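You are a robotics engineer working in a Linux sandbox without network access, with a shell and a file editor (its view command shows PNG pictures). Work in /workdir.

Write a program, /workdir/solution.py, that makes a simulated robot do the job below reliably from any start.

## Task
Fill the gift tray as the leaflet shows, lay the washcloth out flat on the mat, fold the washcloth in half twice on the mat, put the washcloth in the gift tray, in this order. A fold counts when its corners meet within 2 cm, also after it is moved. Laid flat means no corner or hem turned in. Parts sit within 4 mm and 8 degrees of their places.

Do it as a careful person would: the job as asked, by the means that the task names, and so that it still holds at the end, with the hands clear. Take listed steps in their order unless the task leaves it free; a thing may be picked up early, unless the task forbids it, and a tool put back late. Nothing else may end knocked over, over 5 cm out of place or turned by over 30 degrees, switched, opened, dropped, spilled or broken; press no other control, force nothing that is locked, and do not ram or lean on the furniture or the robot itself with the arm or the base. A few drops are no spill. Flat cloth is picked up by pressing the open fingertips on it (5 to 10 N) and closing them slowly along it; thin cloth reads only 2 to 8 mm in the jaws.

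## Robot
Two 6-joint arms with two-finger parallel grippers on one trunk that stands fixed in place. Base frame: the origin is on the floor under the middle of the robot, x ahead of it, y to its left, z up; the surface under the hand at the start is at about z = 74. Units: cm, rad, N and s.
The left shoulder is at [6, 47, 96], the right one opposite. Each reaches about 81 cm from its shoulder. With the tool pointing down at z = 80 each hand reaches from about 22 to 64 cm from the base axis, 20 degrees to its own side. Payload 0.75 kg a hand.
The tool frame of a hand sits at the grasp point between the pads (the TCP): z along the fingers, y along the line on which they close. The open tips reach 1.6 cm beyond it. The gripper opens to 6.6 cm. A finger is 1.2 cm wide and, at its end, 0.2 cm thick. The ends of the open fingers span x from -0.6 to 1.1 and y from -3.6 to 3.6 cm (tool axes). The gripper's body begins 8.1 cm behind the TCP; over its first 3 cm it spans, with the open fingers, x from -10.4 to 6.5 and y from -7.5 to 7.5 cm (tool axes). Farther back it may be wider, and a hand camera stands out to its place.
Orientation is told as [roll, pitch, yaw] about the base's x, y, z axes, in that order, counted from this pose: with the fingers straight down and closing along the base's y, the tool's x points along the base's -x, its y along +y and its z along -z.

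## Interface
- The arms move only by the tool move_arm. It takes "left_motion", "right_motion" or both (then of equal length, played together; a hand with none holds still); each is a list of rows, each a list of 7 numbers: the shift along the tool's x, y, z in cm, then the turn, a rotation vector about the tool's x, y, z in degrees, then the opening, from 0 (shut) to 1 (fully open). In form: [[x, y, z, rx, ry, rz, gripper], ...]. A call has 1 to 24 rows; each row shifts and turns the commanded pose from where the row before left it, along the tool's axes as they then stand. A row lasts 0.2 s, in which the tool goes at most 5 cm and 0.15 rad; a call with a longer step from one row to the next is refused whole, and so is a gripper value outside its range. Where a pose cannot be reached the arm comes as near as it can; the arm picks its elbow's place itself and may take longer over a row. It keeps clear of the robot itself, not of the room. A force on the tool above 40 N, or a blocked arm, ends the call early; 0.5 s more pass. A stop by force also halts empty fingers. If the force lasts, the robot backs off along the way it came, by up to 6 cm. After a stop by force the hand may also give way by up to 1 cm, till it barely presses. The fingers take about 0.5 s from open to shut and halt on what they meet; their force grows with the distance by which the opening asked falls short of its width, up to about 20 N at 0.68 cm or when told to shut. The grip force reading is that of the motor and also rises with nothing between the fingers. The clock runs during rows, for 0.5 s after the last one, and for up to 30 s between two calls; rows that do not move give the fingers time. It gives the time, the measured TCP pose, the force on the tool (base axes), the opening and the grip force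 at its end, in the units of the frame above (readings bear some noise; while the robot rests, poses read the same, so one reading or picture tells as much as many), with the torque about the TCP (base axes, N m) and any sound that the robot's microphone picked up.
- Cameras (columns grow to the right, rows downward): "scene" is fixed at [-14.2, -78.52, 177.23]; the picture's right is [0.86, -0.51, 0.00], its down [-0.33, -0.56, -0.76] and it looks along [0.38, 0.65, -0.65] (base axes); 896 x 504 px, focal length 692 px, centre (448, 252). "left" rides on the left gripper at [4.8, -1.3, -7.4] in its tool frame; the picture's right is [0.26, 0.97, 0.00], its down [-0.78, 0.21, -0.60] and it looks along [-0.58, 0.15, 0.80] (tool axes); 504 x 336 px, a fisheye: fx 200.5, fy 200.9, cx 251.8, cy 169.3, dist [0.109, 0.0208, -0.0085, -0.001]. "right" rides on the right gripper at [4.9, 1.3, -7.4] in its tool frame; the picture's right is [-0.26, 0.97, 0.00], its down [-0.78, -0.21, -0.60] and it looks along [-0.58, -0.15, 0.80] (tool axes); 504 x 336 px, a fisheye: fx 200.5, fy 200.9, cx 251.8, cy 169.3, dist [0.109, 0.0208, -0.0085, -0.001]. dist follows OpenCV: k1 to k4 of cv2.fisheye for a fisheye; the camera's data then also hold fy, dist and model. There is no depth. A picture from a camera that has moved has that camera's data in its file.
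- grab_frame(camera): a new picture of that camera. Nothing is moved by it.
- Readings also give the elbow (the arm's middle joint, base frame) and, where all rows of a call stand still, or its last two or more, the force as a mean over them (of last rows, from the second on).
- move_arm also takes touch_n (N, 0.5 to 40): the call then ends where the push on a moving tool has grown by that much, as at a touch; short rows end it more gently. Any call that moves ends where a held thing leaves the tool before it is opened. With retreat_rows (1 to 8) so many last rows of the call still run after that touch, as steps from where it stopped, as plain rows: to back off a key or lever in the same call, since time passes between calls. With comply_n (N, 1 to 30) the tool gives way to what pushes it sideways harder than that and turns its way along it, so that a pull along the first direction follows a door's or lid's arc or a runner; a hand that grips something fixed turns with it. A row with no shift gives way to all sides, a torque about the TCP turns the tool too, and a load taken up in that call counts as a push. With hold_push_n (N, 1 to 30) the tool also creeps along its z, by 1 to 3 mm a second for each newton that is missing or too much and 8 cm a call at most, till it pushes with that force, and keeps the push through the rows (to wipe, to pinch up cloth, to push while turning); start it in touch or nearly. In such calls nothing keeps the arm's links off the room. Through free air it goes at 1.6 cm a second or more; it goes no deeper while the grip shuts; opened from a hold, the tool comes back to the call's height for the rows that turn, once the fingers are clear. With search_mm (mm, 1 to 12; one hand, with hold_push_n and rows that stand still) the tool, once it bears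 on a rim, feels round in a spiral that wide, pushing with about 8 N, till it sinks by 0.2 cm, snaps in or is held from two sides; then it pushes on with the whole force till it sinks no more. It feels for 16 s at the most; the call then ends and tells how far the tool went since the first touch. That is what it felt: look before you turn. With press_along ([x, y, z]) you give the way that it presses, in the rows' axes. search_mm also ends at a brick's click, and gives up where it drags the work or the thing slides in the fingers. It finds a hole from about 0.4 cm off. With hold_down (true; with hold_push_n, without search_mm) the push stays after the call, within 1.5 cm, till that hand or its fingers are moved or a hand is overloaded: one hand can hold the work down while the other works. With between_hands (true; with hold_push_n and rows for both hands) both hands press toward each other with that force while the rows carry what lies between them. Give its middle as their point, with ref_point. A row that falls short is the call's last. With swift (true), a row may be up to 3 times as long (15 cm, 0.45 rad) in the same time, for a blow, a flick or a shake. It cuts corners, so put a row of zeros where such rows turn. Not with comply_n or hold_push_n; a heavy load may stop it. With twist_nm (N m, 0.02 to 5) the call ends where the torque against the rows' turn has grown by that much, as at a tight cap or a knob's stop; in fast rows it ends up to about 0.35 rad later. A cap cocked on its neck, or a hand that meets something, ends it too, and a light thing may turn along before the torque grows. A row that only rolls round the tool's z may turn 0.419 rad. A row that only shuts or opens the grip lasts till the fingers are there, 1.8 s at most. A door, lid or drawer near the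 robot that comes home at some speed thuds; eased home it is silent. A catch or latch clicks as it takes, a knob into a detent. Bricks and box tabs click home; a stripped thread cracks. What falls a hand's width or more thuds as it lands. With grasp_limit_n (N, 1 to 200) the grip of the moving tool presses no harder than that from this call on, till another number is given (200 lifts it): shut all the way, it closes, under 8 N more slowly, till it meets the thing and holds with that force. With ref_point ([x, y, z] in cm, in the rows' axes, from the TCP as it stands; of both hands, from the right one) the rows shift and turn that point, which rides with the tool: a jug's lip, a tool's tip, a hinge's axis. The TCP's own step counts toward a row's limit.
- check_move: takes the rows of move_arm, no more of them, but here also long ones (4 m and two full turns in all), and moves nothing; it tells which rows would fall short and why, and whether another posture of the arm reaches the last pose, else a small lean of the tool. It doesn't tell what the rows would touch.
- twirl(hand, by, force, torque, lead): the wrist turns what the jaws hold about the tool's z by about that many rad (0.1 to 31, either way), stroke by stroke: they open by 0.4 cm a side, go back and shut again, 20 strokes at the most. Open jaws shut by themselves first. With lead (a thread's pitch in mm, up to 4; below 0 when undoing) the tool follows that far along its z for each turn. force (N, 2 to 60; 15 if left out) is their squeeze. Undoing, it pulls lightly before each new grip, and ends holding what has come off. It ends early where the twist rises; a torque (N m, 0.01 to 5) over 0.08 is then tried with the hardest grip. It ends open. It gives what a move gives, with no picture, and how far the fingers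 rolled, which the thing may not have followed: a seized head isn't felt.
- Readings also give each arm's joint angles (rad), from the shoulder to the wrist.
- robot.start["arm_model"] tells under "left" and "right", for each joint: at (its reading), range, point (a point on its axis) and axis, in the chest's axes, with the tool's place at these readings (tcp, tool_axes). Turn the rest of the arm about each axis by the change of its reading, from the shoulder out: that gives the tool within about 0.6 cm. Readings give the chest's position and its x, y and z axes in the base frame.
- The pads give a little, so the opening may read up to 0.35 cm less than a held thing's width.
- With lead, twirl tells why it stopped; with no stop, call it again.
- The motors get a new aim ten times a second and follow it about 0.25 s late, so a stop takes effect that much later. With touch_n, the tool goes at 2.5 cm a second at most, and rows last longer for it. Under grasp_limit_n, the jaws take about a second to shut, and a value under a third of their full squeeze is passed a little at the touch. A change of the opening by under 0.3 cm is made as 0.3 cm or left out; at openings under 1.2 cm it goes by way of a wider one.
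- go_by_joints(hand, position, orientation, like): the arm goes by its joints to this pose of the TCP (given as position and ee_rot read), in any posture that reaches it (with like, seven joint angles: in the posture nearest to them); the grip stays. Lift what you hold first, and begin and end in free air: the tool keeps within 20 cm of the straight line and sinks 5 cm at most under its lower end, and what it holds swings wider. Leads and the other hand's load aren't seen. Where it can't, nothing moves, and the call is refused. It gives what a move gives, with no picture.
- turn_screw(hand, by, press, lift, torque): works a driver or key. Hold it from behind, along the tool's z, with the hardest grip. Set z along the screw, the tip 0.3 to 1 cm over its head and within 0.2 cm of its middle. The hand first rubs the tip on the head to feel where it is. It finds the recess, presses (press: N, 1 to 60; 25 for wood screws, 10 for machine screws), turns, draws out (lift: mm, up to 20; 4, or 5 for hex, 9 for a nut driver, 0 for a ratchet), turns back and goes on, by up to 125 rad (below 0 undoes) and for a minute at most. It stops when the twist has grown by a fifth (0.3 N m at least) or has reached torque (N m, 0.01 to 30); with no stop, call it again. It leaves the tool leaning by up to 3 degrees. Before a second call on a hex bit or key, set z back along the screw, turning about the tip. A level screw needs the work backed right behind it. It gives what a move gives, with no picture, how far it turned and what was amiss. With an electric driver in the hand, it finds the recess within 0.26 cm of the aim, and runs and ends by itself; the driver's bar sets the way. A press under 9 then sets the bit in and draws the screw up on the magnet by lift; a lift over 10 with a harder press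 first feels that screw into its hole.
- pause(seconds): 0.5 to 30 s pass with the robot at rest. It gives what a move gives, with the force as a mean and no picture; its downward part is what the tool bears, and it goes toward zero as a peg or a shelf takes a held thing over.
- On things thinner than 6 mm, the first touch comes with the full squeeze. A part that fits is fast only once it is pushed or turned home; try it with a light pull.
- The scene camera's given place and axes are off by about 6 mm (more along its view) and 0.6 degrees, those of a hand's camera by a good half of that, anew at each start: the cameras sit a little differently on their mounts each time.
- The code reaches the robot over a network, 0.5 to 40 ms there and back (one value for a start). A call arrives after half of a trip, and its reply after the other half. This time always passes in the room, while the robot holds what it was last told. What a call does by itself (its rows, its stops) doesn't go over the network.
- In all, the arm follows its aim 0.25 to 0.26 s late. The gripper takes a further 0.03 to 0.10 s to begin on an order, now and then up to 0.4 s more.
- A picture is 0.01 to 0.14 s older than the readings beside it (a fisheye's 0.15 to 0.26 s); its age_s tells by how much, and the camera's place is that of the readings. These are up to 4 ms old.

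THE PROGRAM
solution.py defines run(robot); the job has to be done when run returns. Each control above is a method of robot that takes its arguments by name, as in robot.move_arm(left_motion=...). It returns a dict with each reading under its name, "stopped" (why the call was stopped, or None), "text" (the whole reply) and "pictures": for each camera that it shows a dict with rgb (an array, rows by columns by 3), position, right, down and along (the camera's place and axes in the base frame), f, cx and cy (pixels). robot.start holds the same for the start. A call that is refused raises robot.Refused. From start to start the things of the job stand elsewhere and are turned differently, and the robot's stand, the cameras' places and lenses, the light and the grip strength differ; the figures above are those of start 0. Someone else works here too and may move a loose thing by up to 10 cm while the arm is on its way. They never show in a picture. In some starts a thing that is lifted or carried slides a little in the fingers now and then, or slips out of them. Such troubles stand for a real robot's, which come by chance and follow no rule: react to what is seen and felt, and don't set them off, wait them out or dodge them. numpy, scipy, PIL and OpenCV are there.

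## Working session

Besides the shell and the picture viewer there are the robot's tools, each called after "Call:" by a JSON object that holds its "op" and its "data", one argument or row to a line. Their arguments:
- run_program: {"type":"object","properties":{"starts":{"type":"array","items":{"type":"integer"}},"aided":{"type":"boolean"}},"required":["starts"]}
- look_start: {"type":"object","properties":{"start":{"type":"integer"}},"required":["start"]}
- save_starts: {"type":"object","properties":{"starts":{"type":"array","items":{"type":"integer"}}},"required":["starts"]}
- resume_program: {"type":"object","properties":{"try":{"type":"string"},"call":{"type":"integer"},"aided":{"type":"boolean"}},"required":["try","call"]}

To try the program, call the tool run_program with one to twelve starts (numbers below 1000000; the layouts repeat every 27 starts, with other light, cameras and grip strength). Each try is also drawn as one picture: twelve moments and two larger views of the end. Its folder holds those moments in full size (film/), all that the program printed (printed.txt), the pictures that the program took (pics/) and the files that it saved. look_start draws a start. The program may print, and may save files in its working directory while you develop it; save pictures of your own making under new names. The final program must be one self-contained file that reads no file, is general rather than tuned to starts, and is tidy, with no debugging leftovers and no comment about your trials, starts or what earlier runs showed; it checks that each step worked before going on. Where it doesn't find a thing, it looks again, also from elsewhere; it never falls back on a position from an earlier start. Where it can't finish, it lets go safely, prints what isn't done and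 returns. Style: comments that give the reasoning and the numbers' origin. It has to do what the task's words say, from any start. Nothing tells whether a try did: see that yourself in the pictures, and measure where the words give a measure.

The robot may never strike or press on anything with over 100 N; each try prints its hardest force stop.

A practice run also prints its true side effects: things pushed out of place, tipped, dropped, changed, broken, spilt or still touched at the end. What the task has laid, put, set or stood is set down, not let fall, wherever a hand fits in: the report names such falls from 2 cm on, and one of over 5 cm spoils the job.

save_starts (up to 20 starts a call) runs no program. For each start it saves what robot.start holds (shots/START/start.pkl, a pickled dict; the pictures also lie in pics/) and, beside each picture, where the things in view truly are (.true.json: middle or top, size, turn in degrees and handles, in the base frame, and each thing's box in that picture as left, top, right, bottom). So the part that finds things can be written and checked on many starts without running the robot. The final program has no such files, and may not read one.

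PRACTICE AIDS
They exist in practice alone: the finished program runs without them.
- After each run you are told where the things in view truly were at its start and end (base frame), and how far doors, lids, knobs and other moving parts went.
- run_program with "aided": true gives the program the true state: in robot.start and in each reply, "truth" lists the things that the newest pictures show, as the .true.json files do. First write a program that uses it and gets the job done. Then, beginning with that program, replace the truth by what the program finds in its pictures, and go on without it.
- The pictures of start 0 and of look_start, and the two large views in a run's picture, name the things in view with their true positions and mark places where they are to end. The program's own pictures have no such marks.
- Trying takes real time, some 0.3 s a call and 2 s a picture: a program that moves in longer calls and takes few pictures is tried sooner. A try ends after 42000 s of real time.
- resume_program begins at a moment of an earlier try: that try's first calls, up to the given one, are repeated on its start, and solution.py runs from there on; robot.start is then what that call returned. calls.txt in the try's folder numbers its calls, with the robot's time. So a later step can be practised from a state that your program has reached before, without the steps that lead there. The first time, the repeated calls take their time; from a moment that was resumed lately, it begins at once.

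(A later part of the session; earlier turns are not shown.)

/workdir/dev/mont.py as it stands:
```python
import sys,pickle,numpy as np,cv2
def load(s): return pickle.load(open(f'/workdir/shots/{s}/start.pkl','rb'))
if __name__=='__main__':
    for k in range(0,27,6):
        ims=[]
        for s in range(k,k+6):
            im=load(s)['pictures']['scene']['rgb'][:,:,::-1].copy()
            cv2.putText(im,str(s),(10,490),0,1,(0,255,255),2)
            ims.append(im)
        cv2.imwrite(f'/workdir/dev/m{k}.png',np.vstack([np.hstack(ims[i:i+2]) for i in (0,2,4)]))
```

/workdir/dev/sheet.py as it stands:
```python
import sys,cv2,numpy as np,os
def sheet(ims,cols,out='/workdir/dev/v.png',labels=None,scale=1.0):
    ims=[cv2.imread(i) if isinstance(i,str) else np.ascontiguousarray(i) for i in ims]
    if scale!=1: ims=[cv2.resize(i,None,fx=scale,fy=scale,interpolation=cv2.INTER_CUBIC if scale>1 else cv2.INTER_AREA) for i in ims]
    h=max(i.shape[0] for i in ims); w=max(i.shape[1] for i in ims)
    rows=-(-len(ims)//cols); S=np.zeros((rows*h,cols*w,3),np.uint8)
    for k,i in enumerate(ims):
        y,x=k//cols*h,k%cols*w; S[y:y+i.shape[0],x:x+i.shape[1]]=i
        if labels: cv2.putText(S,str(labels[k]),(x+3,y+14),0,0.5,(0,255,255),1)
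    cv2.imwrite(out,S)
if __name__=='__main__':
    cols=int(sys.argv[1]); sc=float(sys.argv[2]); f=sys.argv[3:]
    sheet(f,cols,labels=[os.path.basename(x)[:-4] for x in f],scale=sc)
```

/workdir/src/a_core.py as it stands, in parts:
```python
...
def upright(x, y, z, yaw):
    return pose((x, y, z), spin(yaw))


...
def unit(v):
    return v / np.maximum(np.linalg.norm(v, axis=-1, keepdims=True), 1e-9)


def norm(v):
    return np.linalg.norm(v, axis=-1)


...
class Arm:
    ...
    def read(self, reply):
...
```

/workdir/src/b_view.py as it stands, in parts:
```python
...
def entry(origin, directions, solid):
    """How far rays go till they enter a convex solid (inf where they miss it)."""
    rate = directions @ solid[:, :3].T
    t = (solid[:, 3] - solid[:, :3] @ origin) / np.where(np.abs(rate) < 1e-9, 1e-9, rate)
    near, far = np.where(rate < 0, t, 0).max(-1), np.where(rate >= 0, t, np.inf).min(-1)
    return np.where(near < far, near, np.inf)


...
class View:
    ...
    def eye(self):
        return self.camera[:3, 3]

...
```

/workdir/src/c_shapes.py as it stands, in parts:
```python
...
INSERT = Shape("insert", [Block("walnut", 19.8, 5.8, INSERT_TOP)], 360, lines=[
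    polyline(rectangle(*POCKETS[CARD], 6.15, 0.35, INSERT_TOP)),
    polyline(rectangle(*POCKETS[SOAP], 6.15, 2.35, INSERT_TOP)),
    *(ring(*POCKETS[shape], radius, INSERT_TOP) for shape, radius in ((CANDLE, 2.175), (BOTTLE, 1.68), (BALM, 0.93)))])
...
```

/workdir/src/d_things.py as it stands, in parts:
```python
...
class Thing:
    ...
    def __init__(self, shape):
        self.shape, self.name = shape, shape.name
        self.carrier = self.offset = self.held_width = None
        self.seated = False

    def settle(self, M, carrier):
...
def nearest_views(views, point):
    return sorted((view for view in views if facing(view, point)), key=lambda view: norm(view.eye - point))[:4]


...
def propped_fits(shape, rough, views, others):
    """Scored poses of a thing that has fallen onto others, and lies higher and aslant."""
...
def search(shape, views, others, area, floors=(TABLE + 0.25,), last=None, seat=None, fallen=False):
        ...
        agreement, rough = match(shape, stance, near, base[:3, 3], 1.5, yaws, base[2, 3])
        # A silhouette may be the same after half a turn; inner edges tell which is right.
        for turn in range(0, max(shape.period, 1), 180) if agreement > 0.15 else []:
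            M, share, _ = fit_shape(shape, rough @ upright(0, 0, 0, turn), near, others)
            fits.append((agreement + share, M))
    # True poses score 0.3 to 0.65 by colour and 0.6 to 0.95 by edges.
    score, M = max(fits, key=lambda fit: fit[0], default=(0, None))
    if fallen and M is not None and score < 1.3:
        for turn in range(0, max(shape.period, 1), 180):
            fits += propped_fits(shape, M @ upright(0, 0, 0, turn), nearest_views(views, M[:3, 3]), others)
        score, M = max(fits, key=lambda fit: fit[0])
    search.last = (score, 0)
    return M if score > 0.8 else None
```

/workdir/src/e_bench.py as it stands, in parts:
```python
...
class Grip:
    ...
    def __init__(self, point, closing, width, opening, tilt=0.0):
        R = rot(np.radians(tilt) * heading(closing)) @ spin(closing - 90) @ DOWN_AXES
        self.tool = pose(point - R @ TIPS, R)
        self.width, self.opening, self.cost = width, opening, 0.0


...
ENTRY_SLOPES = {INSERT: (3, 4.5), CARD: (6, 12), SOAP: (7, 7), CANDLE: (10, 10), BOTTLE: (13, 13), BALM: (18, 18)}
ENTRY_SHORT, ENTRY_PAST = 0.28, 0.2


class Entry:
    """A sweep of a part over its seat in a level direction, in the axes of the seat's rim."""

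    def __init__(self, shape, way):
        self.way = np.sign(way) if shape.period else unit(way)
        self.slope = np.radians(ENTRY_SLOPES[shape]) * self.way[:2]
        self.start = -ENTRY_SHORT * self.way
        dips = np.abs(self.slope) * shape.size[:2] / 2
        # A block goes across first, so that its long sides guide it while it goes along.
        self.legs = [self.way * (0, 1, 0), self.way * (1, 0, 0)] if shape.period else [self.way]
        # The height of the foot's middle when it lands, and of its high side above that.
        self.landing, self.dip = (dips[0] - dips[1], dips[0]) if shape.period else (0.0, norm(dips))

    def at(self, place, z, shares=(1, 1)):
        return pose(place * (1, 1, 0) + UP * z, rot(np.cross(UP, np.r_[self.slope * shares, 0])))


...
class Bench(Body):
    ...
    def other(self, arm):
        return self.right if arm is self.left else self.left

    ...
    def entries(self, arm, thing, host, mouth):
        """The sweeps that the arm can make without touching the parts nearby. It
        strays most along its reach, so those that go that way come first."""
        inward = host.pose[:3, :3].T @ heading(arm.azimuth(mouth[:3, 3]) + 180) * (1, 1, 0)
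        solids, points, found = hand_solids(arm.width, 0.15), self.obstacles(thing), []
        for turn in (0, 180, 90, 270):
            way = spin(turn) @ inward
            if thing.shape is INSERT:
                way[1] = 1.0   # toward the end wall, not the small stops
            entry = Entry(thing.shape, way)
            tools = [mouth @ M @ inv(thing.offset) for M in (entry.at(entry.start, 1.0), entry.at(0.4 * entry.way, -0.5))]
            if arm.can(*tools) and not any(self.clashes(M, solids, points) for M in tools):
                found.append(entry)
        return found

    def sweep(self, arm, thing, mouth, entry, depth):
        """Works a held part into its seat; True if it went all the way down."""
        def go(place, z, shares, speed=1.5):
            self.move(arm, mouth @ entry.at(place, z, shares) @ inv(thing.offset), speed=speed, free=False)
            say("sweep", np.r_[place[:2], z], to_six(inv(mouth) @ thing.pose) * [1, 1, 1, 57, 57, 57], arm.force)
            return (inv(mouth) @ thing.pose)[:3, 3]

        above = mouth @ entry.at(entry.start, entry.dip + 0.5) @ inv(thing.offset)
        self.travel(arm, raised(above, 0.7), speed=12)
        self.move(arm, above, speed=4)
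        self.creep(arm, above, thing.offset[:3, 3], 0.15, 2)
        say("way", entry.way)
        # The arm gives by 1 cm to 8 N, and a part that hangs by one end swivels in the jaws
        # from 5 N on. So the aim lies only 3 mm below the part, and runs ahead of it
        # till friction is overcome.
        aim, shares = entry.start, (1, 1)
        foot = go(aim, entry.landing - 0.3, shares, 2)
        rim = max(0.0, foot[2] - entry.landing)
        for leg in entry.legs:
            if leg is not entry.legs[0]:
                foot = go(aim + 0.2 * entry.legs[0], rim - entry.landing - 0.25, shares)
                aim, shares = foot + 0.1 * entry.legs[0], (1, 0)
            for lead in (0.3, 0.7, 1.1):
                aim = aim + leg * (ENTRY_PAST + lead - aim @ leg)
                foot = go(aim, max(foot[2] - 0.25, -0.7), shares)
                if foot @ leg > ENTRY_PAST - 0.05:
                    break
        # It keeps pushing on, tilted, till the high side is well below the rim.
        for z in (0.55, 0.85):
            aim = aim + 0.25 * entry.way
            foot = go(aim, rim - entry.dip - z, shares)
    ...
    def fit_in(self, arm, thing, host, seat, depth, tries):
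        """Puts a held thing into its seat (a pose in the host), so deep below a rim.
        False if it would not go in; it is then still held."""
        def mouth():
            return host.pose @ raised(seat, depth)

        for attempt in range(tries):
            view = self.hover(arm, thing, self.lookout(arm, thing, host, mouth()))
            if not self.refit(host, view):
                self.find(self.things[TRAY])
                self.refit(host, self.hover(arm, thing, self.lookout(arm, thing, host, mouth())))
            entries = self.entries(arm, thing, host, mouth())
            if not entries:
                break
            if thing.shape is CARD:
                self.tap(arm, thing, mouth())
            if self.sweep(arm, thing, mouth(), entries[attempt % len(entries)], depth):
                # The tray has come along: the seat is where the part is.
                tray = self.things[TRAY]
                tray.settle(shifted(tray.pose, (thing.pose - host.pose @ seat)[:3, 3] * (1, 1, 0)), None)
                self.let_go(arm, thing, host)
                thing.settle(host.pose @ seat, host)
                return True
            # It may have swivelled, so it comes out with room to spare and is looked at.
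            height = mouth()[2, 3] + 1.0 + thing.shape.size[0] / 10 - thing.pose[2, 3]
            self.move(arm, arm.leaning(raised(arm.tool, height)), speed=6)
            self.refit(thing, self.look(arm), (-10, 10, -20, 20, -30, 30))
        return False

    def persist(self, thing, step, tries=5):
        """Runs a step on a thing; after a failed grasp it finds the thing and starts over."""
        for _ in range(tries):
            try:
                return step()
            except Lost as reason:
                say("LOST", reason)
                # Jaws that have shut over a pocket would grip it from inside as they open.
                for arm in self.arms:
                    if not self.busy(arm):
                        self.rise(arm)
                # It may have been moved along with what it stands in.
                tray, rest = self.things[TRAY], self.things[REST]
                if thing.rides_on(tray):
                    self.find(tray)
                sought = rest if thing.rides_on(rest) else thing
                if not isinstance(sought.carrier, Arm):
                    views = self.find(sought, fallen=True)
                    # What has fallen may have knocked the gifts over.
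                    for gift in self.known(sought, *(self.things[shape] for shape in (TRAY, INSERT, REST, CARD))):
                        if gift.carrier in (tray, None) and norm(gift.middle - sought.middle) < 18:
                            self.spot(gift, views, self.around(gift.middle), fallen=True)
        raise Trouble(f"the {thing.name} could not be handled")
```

```bash
cd /workdir; ls runs | sed 's/_start.*//' | sort | uniq -c | tr '\n' ' '; echo; ls runs | grep -E '^01[12]|^007' | tr '\n' ' '; cat dev/log.py dev/xc.py | head -120; cat dev/t_mock16.py; cat dev/mock_all.sh
```

```text
      1 003       3 004       2 005       8 006      10 007       2 008       4 009       8 010      12 012       9 013       9 014       1 015       1 016       9 017       1 018       1 019       9 020       1 021       9 022       9 023       9 024       9 025       9 026       9 027 
007_start1 007_start13 007_start16 007_start18 007_start2 007_start20 007_start22 007_start24 007_start26 007_start4 012_start127 012_start128 012_start131 012_start132 012_start57 012_start81 012_start87 012_start92 012_start93 012_start94 012_start98 012_start99 

# ---- development only: logging wrapper ----
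import pickle, traceback, time
np.set_printoptions(precision=2, suppress=True, linewidth=200)
class Logged:
    def __init__(s, robot):
        s.r = robot; s.start = robot.start; s.Refused = robot.Refused; s.log = [('start', {}, robot.start)]
        s.truth = {a['name'] + ('_goal' if 'top' in a and a['name'] == 'gift tray' else ''): a for a in robot.start.get('truth') or []}
        s.time = 0; s.n = 0
    def __getattr__(s, name):
        f = getattr(s.r, name)
        def g(**k):
            r = f(**k); s.n += 1; s.log.append((name, k, r)); s.time = r.get('time', s.time)
            for a in r.get('truth') or []:
                s.truth[a['name'] + ('_goal' if 'top' in a and a['name'] == 'gift tray' else '')] = a
            if r.get('stopped'): s.note('say', text='STOP ' + str(r['stopped']))
            if 'out of reach' in r['text']: s.note('say', text='SHORT ' + str([l for l in r['text'].split(chr(10)) if 'out of reach' in l]))
            return r
        return g
    def note(s, tag, **k): s.log.append(('note', dict(tag=tag, n=s.n, time=s.time, **k), {}))
    def save(s):
        pics = [p for _, _, r in s.log[1:] for p in (r.get('pictures') or {}).values()]
        for k in range(0, len(pics), 70):
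            pickle.dump([cv2.imencode('.png', np.ascontiguousarray(p['rgb']))[1] for p in pics[k:k + 70]], open(f'pics_{k // 70}.pkl', 'wb'))
        for k, p in enumerate(pics): p['rgb'] = k
        pickle.dump(s.log, open('log.pkl', 'wb'))
LOG = None
_look = Body.look
def _logged_look(self, arm):
    v = _look(self, arm)
    LOG.note('view', arm=arm.name, q=v.q, errors=arm.errors.copy(), mounts=list(arm.mounts), width=arm.width, camera=v.camera, tool=v.tool, colour=self.table_colour[arm.name])
    return v
Body.look = _logged_look
def say(*a): LOG.note('say', text=' '.join(map(str, a)))
def logged(main):
    def run(robot):
        global LOG
        LOG = Logged(robot); t0 = time.time()
        try: main(LOG)
        except Exception as e: LOG.note('say', text=traceback.format_exc()); print('EXC', repr(e))
        finally:
            LOG.save(); print('sim', LOG.time, 'real', round(time.time() - t0), 'cpu', round(time.process_time()))
    return run
def TP(name):
    a = LOG.truth[name]; return upright(*a['centre'], a.get('yaw', 0))
# ---- shared aided helpers ----
LAYOUT = {(37.8,-21.3):0,(40.0,-38.2):1,(42.8,-43.3):2,(38.8,-28.6):3,(55.7,-30.6):4,(45.0,-24.3):5,(36.4,-34.5):6,(44.0,-43.5):7,(47.2,-35.2):8,(44.5,-37.8):9,(44.6,-36.6):10,(34.9,-35.0):11,(55.2,-41.1):12,(52.0,-37.7):13,(40.7,-28.6):14,(43.8,-26.4):15,(46.8,-44.6):16,(45.4,-29.7):17,(37.3,-45.2):18,(37.4,-45.6):19,(45.6,-44.9):20,(45.2,-51.8):21,(45.4,-45.3):22,(44.0,-23.1):23,(54.1,-34.1):24,(39.1,-32.8):25,(44.0,-46.5):26}
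def layout():
    c = LOG.truth['gift tray']['centre'][:2]
    return LAYOUT[min(LAYOUT, key=lambda k: norm(np.array(k) - c))]
def near(yaw, to, period=180): return to + wrap(yaw - to, period)
def viewing(arm, point, distance, yaw, tilt=0.0, ahead=8.0):
    point = np.array(point, float)
    for t in range(int(tilt), 80, 3):
        M = arm.hand(point, yaw, t)
        d = M[:3, :3] @ np.array([-np.sin(np.radians(ahead)), 0, np.cos(np.radians(ahead))])
        M[:3, 3] = point - distance * d - M[:3, :3] @ arm.mount()[:3, 3]
        if arm.solve(M) is not None: return M
    raise Trouble('no view')
def start_aided(robot):
    global G, MAT
    b = Body(robot); MAT, views = calibrate(b)
    LOG.note('cal', mat=MAT, errors={a.name: a.errors for a in b.arms}, mounts={a.name: a.mounts for a in b.arms})
    G = MAT @ inv(upright(*LOG.truth['mat']['top'], 0))
    return b
def scene(b, tag, show=True):
    if b.moved: b.pause()
    b.robot.grab_frame(camera='scene'); w = LOG.truth['washcloth']; LOG.note('scene', name=tag)
    C = apply(G, w['own_corners'])
    if show: say(tag, (C - MAT[:3, 3]).round(1).tolist(), w['lies_open'])
    return C
TN={'tray':'gift tray','insert':'wooden insert','candle':'lavender candle','bottle':'bath salts bottle','lip balm':'lip balm','soap':'honey soap','card':'gift card','card rest':'card rest'}
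def tpose(name):
    a = LOG.truth[TN[name]]; return G @ upright(*a['centre'], a['yaw']) @ pose((0, 0, -a['size'][2] / 2))
def audit(p, tag):
    o = []
    for t in p.known():
        if TN[t.name] in LOG.truth:
            e = to_six(inv(tpose(t.name)) @ t.pose); o.append(f'{t.name[:6]} {e[0]:.2f},{e[1]:.2f},{e[2]:.2f},{np.degrees(e[5]):.0f}d')
    say('audit', tag, ' | '.join(o))
_refit = Bench.refit
def refit(self, thing, view, *a):
    ok = _refit(self, thing, view, *a)
    if TN[thing.name] in LOG.truth and LOG.truth[TN[thing.name]].get('tilt', 0) < 3:
        e = to_six(inv(tpose(thing.name)) @ thing.pose); say('   vs truth', e[:3], round(np.degrees(e[5]), 1))
    return ok
Bench.refit = refit
"""Kinematic mock of the cloth loop: reach problems and exceptions."""
import sys,os,time; sys.path.insert(0,'/workdir/dev'); sys.path.insert(0,'/workdir'); os.chdir('/tmp')
import solution as S, numpy as np, traceback, cv2
from mock import Mock
Real=S.Outline
class Fake(Real):
    def __init__(s,poly):
        P=np.c_[poly,np.full(len(poly),74.45)]; P=np.r_[P,P[:1]]; L=np.r_[0,np.cumsum(S.norm(np.diff(P,axis=0)))]; m=np.arange(0,L[-1],S.CELL)
        s.points=S.gaussian_filter1d(np.array([np.interp(m,L,a) for a in P.T]).T,1.2,axis=0,mode='wrap'); s.real=np.ones(len(m),bool); s.middle=s.points.mean(0); s.area=cv2.contourArea(np.float32(poly))
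def rect(c,a,b,yaw=0): return S.apply(S.upright(c[0],c[1],74.45,yaw),S.rectangle(0,0,a,b,0))
_rep=S.report; FO=S.fold_once
args=sys.argv[1:]
if args[:1]==['all']: args=args[1:]
S.Layers.sift=lambda s:None
for n in [int(a) for a in args] or S.ORDER:
    m=Mock(S,n); S.LOG=S.Logged(m); S.G=np.eye(4); p=S.Worker(S.LOG); p.mat=S.upright(*S.LOG.truth['mat']['top'],0); S.LIMIT=640
    for a in p.arms: a.lag={1:np.zeros(6),-1:np.zeros(6)}; a.lose_aim()
    T=p.things; T[S.TRAY].settle(S.tpose('tray'),None); 'card rest' in S.LOG.truth and T[S.REST].settle(S.tpose('card rest'),None)
    sh=p.tray_shift(); T[S.TRAY].settle(S.shifted(T[S.TRAY].pose,sh),None); T[S.INSERT].settle(S.tpose('insert'),None)
    T[S.INSERT].settle(T[S.TRAY].pose@S.BAY,T[S.TRAY])
    for g in S.GIFTS+(S.CARD,): T[g].settle(T[S.INSERT].pose@S.SEATS[g],T[S.INSERT])
    m.held={'left':1.0,'right':1.0}; ev=[f'mat {p.mat[0,3]:.0f},{p.mat[1,3]:.0f}']; t0=time.process_time()
    def look(a): a.view=S.View(m.start['pictures'][a.name],a.tool@a.mount(),a); a.view.balance(np.array([150.,180,150])); return a.view
    p.look=look; p.still_there=lambda *a:True
    p.find=lambda *a,**k:None; ts=p.tray_stayed; p.tray_stayed=lambda v:(ts(v),True)[1]; S.audit=lambda *a:None
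    st=dict(size=(29.7,29.7,9),at=None,C=np.zeros((4,3)))
    def poly():
        a,b,y=st['size']; return rect(p.cloth_at if st['at'] is None else st['at'],a,b,y)
    def outline(views,area,*a):
        o=Fake(poly()[:,:2])
        if len(views)==1 and a: o.real=(views[0].at(views[0].clear,o.points)>0.99)
        return o
    S.Outline=outline
    def truth():
        P=poly(); a,b,_=st['size']; side=p.folding_arm().side
        if a<20<b: C=np.zeros((4,3)); N,F=(P[np.argmax(P[:,:2]@(-1,s))] for s in(side,-side)); C[p.order]=[N+(.9,0,0),F+(.9,0,0),F,N]; return C,0.5
        if b<20: return p.open_corners[0].point+np.random.normal(0,0.3,(4,3)) if p.open_corners else P,0.25
        return P,1.0
    S.cloth_truth=truth
    S.LOG.truth['washcloth']=dict(corners=[[0,0,0]]*4,centre=[0,0,0]); m.tr[:]=[a for a in m.tr if a['name']!='washcloth']
    def report(tag,**k):
        if tag in('pressed','down','cshut','claid','ypressed'): ev.append(f"{tag}:{k['lean']}{np.round(k['tip'][:2]).tolist()}")
        if tag=='trim' and k['phase']=='down': ev.append(k['par']['kind']+str(k['par'].get('tilt',0))+':'+str(round(np.degrees(np.arctan2(k['tool'][0,2],-k['tool'][2,2]))))+str(np.round(k['tip']).tolist()))
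        if tag=='lay' and k['phase']=='hang': st['size']=(15.3,29.8,0); st['at']=None
        if tag=='released': st['size']=(15.3,15.3,0)
        if tag=='cdone' and p.in_tray(p.cloth_at): st['size']=(15.3,15.3,S.yaw_of(T[S.TRAY].pose))
        return _rep(tag,**k)
    S.report=report
    sp=p.span; p.span=lambda:min(sp(),26.6); mb=p.move_both
    def move_both(paths,*a,**k):
        for arm,path in paths.items():
            for M in path:
                if p.clashes(M,S.hand_solids(3,0.1),p.obstacles()): ev.append(f'CLASH{arm.name[0]}{M[:3,3].round()}')
                if arm.meets_plate(M): ev.append(f'PLATE{arm.name[0]}{M[:3,3].round()}')
                if S.apply(M,S.HAND_CORNERS[S.HAND_CORNERS[:,2]<-2])[:,2].min()<74.8: ev.append('LOW')
        r=mb(paths,*a,**k)
        if p.hands_meet({}) and abs(p.left.tool[2,3]-p.right.tool[2,3])<20: ev.append(f'MEET{p.left.tool[:3,3].round()}{p.right.tool[:3,3].round()}')
        return r
    p.move_both=move_both
    def after(name,size):
        f=getattr(p,name)
        def g(*a,**k):
            st['at']=poly().mean(0); r=f(*a,**k); st['size']=size or st['size']; st['at']=None; ev.append(name.split('_')[-1]); return r
        setattr(p,name,g)
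    fo=FO
    def fold_once(*a):
        st['at']=poly().mean(0); ev.append('\n   '+a[2]); fo(*a); st['size']=(15.3,29.8,0); st['at']=None; ev.append('once')
    S.fold_once=fold_once; after('slide',(29.7,29.7,1)); after('lay_from_one',(14,33,60)); after('lay_from_two',(29.7,29.7,1))
    p.cloth_at=p.cloth_centre()+(1.5,0,0); st['size']=(29.7,29.7,1)
    try: S.cloth_main(p,n)
    except S.TimeUp: pass
    except Exception: ev.append(traceback.format_exc()[-700:])
    print(n,' '.join(ev).replace('.0',''),'t',round(m.t),'cpu',round(time.process_time()-t0),[e[1]['text'] for e in S.LOG.log if e[0]=='note' and e[1].get('text','')[:4] in('LOST','cann','shor','CHOS')],flush=True)
#!/bin/bash
cd /workdir; timeout 560 python3 dev/$1 all 0 1 2 3 4 5 6 7 8 9 10 11 12 13 > /tmp/m1.txt 2>&1 &
timeout 560 python3 dev/$1 all 14 15 16 17 18 19 20 21 22 23 24 25 26 > /tmp/m2.txt 2>&1; wait; cat /tmp/m1.txt /tmp/m2.txt
```

```bash
cd /workdir; cat dev/mock.py; cat dev/rd.py; cat dev/t_e16.py; cat dev/t_pk2.py
```

```text
"""Kinematics-only stand-in for the robot: catches exceptions and reach problems offline."""
import sys; sys.path.insert(0,'/workdir/dev')
import numpy as np
from mont import load; from truth import truth
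from scipy.spatial.transform import Rotation as Rot
class Mock:
    class Refused(Exception): pass
    def __init__(s,S,n):
        s.S=S; s.start=dict(load(n%27)); t=truth(n); s.tr=[dict(a,name=k.replace('_goal','')) for k,a in t.items()]; s.start['truth']=s.tr
        s.arms={h:S.Arm(h,s.start) for h in ('left','right')}; s.cmd={h:a.nominal(a.q) for h,a in s.arms.items()}; s.t=0; s.w={h:6.6 for h in s.arms}; s.hook=None; s.held={}
    def reply(s):
        r=dict(stopped=None,text='',time=s.t,truth=s.tr,pictures={})
        for h,a in s.arms.items():
            M=a.nominal(a.q); r[h+'_position']=M[:3,3].tolist(); r[h+'_ee_rot']=Rot.from_matrix(M[:3,:3]@s.S.DOWN_AXES).as_euler('xyz').tolist()
            r[h+'_joint angles']=np.insert(a.q,2,0).tolist(); r[h+'_contact_force']=[0,0,0]; r[h+'_gripper_width']=max(s.w[h],s.held.get(h,0.4)); r[h+'_gripper_force']=10
        return r
    def move_arm(s,left_motion=None,right_motion=None,**k):
        for h,rows in (('left',left_motion),('right',right_motion)):
            if rows is None: continue
            assert 1<=len(rows)<=24; a=s.arms[h]; n=len(rows)
            for r in rows:
                assert np.linalg.norm(r[:3])<=5 and np.linalg.norm(np.radians(r[3:6]))<=0.15 or np.allclose(r[3:5],0),r
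                s.cmd[h]=s.cmd[h]@s.S.from_six(np.r_[r[:3],np.radians(r[3:6])]); a.q=a.invert(s.cmd[h],a.q); s.w[h]=r[6]*6.6
                e=np.linalg.norm(s.S.to_six(s.S.inv(a.nominal(a.q))@s.cmd[h]))
                if e>0.1 or (a.q<a.range[:,0]).any() or (a.q>a.range[:,1]).any() or abs(a.q[3])>1.5 or a.q[4]<0.12: print('   !!',h,s.cmd[h][:3,3].round(),'e',round(e,2),a.q.round(2))
        s.t+=0.2*n+0.5; return s.reply()
    def pause(s,seconds): s.t+=seconds+0.5; return s.reply()
    def grab_frame(s,camera):
        if s.hook: s.hook(s)
        return dict(stopped=None,text='',truth=s.tr,pictures={})
import sys,pickle,glob; sys.path.insert(0,'/workdir/dev')
import os,time
SRC=sorted(glob.glob('/workdir/src/[a-y]_*.py'))
exec(''.join(open(f).read() for f in SRC))
from sheet import sheet
np.set_printoptions(precision=2,suppress=True,linewidth=200)
import functools
@functools.lru_cache(2)
def _chunk(run,k): return pickle.load(open(f'/workdir/runs/{run}/pics_{k}.pkl','rb'))
class Pic(dict):
    def __getitem__(s,key):
        v=dict.__getitem__(s,key)
        return cv2.imdecode(_chunk(s.run,v//70)[v%70],cv2.IMREAD_UNCHANGED) if key=='rgb' else v
def rd(run):
    log=pickle.load(open(f'/workdir/runs/{run}/log.pkl','rb'))
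    for n,k,r in log[1:]:
        for c,p in list((r.get('pictures') or {}).items()):
            if isinstance(p['rgb'],int): r['pictures'][c]=Pic(p); r['pictures'][c].run=run
    return log
def runs(*prefixes): return sorted(f.split('/')[-2] for r in prefixes for f in glob.glob(f'/workdir/runs/{r}*/log.pkl'))
def calls(log): return [e for e in log if e[0] not in ('note','start')]
def tdict(tr): return {a['name']+('_goal' if 'top' in a and a['name']=='gift tray' else ''):a for a in tr or []}
def views(log, final=True, only=None):
    """Views of a log; calibration pictures get the final calibration"""
    st=log[0][2]; arms={h:Arm(h,st) for h in ('left','right')}; out=[]; tr=tdict(st.get('truth'))
    cal=[k for n,k,r in log if n=='note' and k['tag']=='cal']
    for n,k,r in log:
        if r.get('truth'): tr={**tr,**tdict(r['truth'])}
        if n=='grab_frame': pic=r['pictures'][k['camera']]
        if n=='note' and k['tag']=='view' and (only is None or k['n'] in only):
            a=arms[k['arm']]; a.q=k['q']; a.errors=k['errors']; a.mounts=k['mounts']; a.width=k['width']
            if final and cal and k['n']<=cal[0]['n']: a.errors=cal[0]['errors'][a.name]; a.mounts=cal[0]['mounts'][a.name]
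            v=View(pic,a.tool@a.mount(),a); v.balance(k['colour']); v.truth=tr; v.n=k['n']; v.width=a.width; out.append(v)
    return out
def bgr(v): return np.uint8(v.rgb[:,:,::-1]).copy()
def TPv(v,name): a=v.truth[name]; return upright(*a['centre'],a.get('yaw',0))
def rectify(v,F,xr,yr,res,z=0):
    X,Y=np.meshgrid(np.arange(xr[0],xr[1],res),np.arange(yr[1],yr[0],-res))
    uv=v.project(apply(F,np.stack([X,Y,np.full_like(X,z)],-1))).astype(np.float32)
    return cv2.remap(bgr(v),uv[...,0],uv[...,1],cv2.INTER_CUBIC)
def says(run, grep=''):
    for n,k,r in rd(run):
        if n=='note' and k['tag']=='say' and grep in k['text']: print(f"[{k['n']} t{k['time']:.0f}]",k['text'])
def shots(log):
    """(call number, camera, picture, scene tag)"""
    out=[]; n=0
    for i,(nm,k,r) in enumerate(log):
        if nm in('note','start'): continue
        n+=1
        if nm=='grab_frame':
            nx=log[i+1][1] if i+1<len(log) else {}
            out.append((n,k['camera'],r['pictures'][k['camera']],nx.get('name','')))
    return out
def crop(p,P,half=130):
    C=inv(camera_pose(p)); c=apply(C,P); u=np.array([p['cx'],p['cy']])+p['f']*c[:2]/c[2]; h=int(half*140/c[2])
    im=cv2.getRectSubPix(np.ascontiguousarray(p['rgb'][:,:,::-1]),(3*h,2*h),tuple(map(float,u))); return cv2.resize(im,(504,336),interpolation=cv2.INTER_CUBIC)
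def film(run,lo=0,hi=9999,cams=('scene','left','right'),cols=5,scale=0.75,P=(40,0,85),half=130,out='/workdir/dev/v.png',show=True):
    S=[s for s in shots(rd(run)) if lo<=s[0]<=hi and s[1] in cams]
    ims=[crop(p,P,half) if c=='scene' else p['rgb'][:,:,::-1] for n,c,p,t in S]; lab=[f'{run[-2:]} {n} {c[0]} {t}' for n,c,p,t in S]
    if show: sheet(ims,cols,labels=lab,scale=scale,out=out)
    return ims,lab
TN={'tray':'gift tray','insert':'wooden insert','candle':'lavender candle','bottle':'bath salts bottle','lip balm':'lip balm','soap':'honey soap','card':'gift card','card rest':'card rest'}
SHAPES=[TRAY,INSERT,CANDLE,BOTTLE,BALM,SOAP,CARD,REST]
def calG(log):
    cal=[k for n,k,r in log if n=='note' and k['tag']=='cal'][0]
    for n,k,r in log:
        t=tdict(r.get('truth'))
        if 'mat' in t: return cal['mat']@inv(upright(*t['mat']['top'],0))
def truepose(tr,sh,G):
    a=tr[TN[sh.name]]; return G@upright(*a['centre'],a['yaw'])@pose((0,0,-a['size'][2]/2))
import sys; sys.path.insert(0,'/workdir/dev')
from rd import *
def gap(C): return cdist(C[:,:2],C[:,:2]).max()
verbose='-v' in sys.argv
for run in runs(*[a for a in sys.argv[1:] if a[0]!='-']):
    print('==',run); base=None
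    for n,k,r in rd(run):
        if n!='note': continue
        if k['tag']=='say' and k['text'][:4] in('LOST','UNFO','cann','STOP','RIGI'): print(f"  [{k['n']} t{k['time']:.0f}]",k['text'][:100])
        if k['tag']!='state': continue
        nm=k['name']
        if nm=='FLAT': print(f"  FLAT t{k['time']:.0f} open {k['open']}")
        if nm=='taken': print('  taken',k['kind'],k['par'],k['w'])
        if nm=='lay': print('    lay',k['phase'],k['o'].round(2))
        if nm=='trim':
            C=k['C'][k['order']]
            if k['phase']=='before': base=C; print('    PUSH',k['par'],k['o'].round(2),'z',(C[:,2]-74.2).round(1))
            elif verbose or k['phase']=='done': print('      ',k['phase'],k['o'].round(2),'tip',(k['tip']-np.r_[base[2 if k['par']['kind']=='B' else 3,:2],74.2]).round(2),'moved',(C-base)[:,:2].round(1).tolist(),'F',k['F'])
        if nm in('released','cdone','inspect') and (nm!='inspect' or k['stage']>1): print(f"    {nm} t{k['time']:.0f} gap {gap(k['C']):.2f}")
import sys; sys.path.insert(0,'/workdir/dev')
from rd import *
def gap(C): return cdist(C[:,:2],C[:,:2]).max()
def f(v): return '('+','.join(f'{x:5.1f}' for x in v)+')'
for run in runs(*[a for a in sys.argv[1:] if a[0]!='-']):
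    print('==',run); S={}
    for n,k,r in rd(run):
        if n!='note' or k['tag']!='state': continue
        nm=k['name']; S[nm]=k
        if nm=='lay' and k['phase']=='final': print(' strip',k['kind'],k['o'].round(2),'t',round(k['time']))
        if nm=='before': way,out=k['d'],-k['h']; A=np.c_[way,out,UP]
        if nm in('pressed','lifted','goal','down','released'):
            C=k['C'][k['order']][[1,2,3,0]]
            if nm=='pressed': near0=C[2:].mean(0); far0=C[:2].mean(0); tip0=k['tip']
            if nm=='goal': goal=k['goal']
            if nm=='lifted': print('   lifted w',k['w'],'far moved',f((C[:2].mean(0)-far0)@A),'b',f((C[1]-C[0])@A),'tip-near0',f((tip0-near0)@A))
            if nm in('down','released'):
                P=(C-goal)@A; print(f'   {nm:8s}',*map(f,P),'| b',f((P[1]-P[0])[:2]),'d',f((P[2]-P[3])[:2]),'e',f((P[2:].mean(0)-P[:2].mean(0))[:2]),f'gap {gap(C):.2f}','tip',f((k['tip']-goal)@A),'w',k['w'])
        if nm=='cshut': cw=k['w']
        if nm=='cdone':
            C=k['C'][k['order']][[1,2,3,0]]
            ins=None
            cen=k['centre']; diag=unit(level(C.mean(0)-cen)); sg=np.sign(np.cross(way,out)[2]); w2=spin(-45*sg)@diag; o2=spin(45*sg)@diag
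            P=(C-np.r_[C[:2,:2].mean(0),74.2])@np.c_[w2,o2,UP]; print(f'   {nm:8s}',*map(f,P),'| b',f((P[1]-P[0])[:2]),'d',f((P[2]-P[3])[:2]),'e',f((P[2:].mean(0)-P[:2].mean(0))[:2]),f'gap {gap(C):.2f}','w',cw,'tray' if C[0,1]<-28 else 'mat')
```

```bash
cd /workdir; for d in runs/012_*; do echo $d $(ls $d | tr '\n' ' ') $(tail -1 $d/printed.txt 2>/dev/null | cut -c1-80) $(stat -c %y $d/printed.txt | cut -c1-19); done
```

```text
runs/012_start127 printed.txt solution.py 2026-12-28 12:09:53
runs/012_start128 calls.txt film.png log.pkl printed.txt solution.py sim 560.7 real 2649 cpu 74 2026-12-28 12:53:55
runs/012_start131 calls.txt film.png log.pkl printed.txt solution.py sim 479.6 real 2375 cpu 60 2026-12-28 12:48:35
runs/012_start132 calls.txt film.png log.pkl printed.txt solution.py sim 411.1 real 2030 cpu 65 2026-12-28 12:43:34
runs/012_start57 printed.txt solution.py 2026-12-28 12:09:45
runs/012_start81 calls.txt film.png log.pkl printed.txt solution.py sim 487.3 real 2425 cpu 69 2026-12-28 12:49:23
runs/012_start87 calls.txt film.png log.pkl printed.txt solution.py sim 350.6 real 1793 cpu 59 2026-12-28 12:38:51
runs/012_start92 printed.txt solution.py 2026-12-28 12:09:52
runs/012_start93 calls.txt film.png printed.txt solution.py sim 574.8 real 2780 cpu 73 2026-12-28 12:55:17
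runs/012_start94 calls.txt film.png log.pkl printed.txt solution.py sim 461.7 real 2381 cpu 62 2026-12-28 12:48:41
runs/012_start98 calls.txt film.png log.pkl printed.txt solution.py sim 511.6 real 2576 cpu 67 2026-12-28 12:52:37
runs/012_start99 calls.txt film.png printed.txt solution.py sim 636.7 real 3202 cpu 92 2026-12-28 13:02:30
```

```bash
cd /workdir; cp -r src /tmp/src_before17; python3 - <<'E'
import re
def sub(f,a,b,n=1):
    s=open(f).read(); assert s.count(a)>=1,(f,a); open(f,'w').write(s.replace(a,b) if n==0 else s.replace(a,b,n))
# rigid fixes
sub('src/d_things.py','''        for turn in range(0, max(shape.period, 1), 180):
            fits += propped_fits(shape, M @ upright(0, 0, 0, turn), nearest_views(views, M[:3, 3]), others)
''','''        for turn in range(0, max(shape.period, 1), 180):
            fits += propped_fits(shape, M @ upright(0, 0, 0, turn), nearest_views(views, M[:3, 3]) or views, others)
''')
sub('src/d_things.py','''        self.seated = False
''','''        self.seated, self.sweeps = False, 0
''')
sub('src/e_bench.py','''    def __init__(self, shape, way):
        self.way = np.sign(way) if shape.period else unit(way)''','''    def __init__(self, shape, way, across_first=True):
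        self.way = np.sign(way) if shape.period else unit(way)''')
sub('src/e_bench.py','''        # A block goes across first, so that its long sides guide it while it goes along.
        self.legs = [self.way * (0, 1, 0), self.way * (1, 0, 0)] if shape.period else [self.way]
        # The height of the foot's middle when it lands, and of its high side above that.
        self.landing, self.dip = (dips[0] - dips[1], dips[0]) if shape.period else (0.0, norm(dips))
''','''        # A block goes in along one axis, is levelled that way, and then goes along the other.
        # Going across first, its long sides guide it; going across last, they square the tray to it.
        axes = np.eye(3)[[1, 0] if across_first else [0, 1]]
        self.legs = list(self.way * axes) if shape.period else [self.way]
        self.last_shares = axes[1, :2]
        # The height of the foot's middle when it lands, and of its high side above that at the end.
        self.landing, self.dip = (dips[0] - dips[1], dips @ self.last_shares) if shape.period else (0.0, norm(dips))
        # Between the legs, the foot's height and the shares of its slopes.
        self.between = (-self.landing, (1, 1)) if across_first else (-self.dip, self.last_shares)
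        self.clearance = dips[0] if shape.period else self.dip
''')
sub('src/e_bench.py','''            entry = Entry(thing.shape, way)
''','''            entry = Entry(thing.shape, way, thing.shape is not INSERT or thing.sweeps % 2 == FIRST_ACROSS)
''')
sub('src/e_bench.py','''ENTRY_SHORT, ENTRY_PAST = 0.28, 0.2
''','''ENTRY_SHORT, ENTRY_PAST = 0.28, 0.2
FIRST_ACROSS = 0
''')
sub('src/e_bench.py','entry.at(entry.start, entry.dip + 0.5)','entry.at(entry.start, entry.clearance + 0.5)')
sub('src/e_bench.py','''                foot = go(aim + 0.2 * entry.legs[0], rim - entry.landing - 0.25, shares)
                aim, shares = foot + 0.1 * entry.legs[0], (1, 0)
''','''                foot = go(aim + 0.2 * entry.legs[0], rim + entry.between[0] - 0.25, entry.between[1])
                aim, shares = foot + 0.1 * entry.legs[0], entry.last_shares
''')
sub('src/e_bench.py','''        for attempt in range(tries):
            view = self.hover''','''        for _ in range(tries):
            view = self.hover''')
sub('src/e_bench.py','''            if self.sweep(arm, thing, mouth(), entries[attempt % len(entries)], depth):''','''            thing.sweeps += 1
            if self.sweep(arm, thing, mouth(), entries[(thing.sweeps - 1) % len(entries)], depth):''')
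sub('src/e_bench.py','def persist(self, thing, step, tries=5):','def persist(self, thing, step, tries=8):')
E
python3 - <<'E'
import numpy as np
# which way[0] do the four turns give for the insert
E
grep -n "def entries" -A 18 /workdir/src/e_bench.py
```

```text
421:    def entries(self, arm, thing, host, mouth):
422-        """The sweeps that the arm can make without touching the parts nearby. It
423-        strays most along its reach, so those that go that way come first."""
424-        inward = host.pose[:3, :3].T @ heading(arm.azimuth(mouth[:3, 3]) + 180) * (1, 1, 0)
425-        solids, points, found = hand_solids(arm.width, 0.15), self.obstacles(thing), []
426-        for turn in (0, 180, 90, 270):
427-            way = spin(turn) @ inward
428-            if thing.shape is INSERT:
429-                way[1] = 1.0   # toward the end wall, not the small stops
430-            entry = Entry(thing.shape, way, thing.shape is not INSERT or thing.sweeps % 2 == FIRST_ACROSS)
431-            tools = [mouth @ M @ inv(thing.offset) for M in (entry.at(entry.start, 1.0), entry.at(0.4 * entry.way, -0.5))]
432-            if arm.can(*tools) and not any(self.clashes(M, solids, points) for M in tools):
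433-                found.append(entry)
434-        return found
435-
436-    def sweep(self, arm, thing, mouth, entry, depth):
437-        """Works a held part into its seat; True if it went all the way down."""
438-        def go(place, z, shares, speed=1.5):
439-            self.move(arm, mouth @ entry.at(place, z, shares) @ inv(thing.offset), speed=speed, free=False)
```

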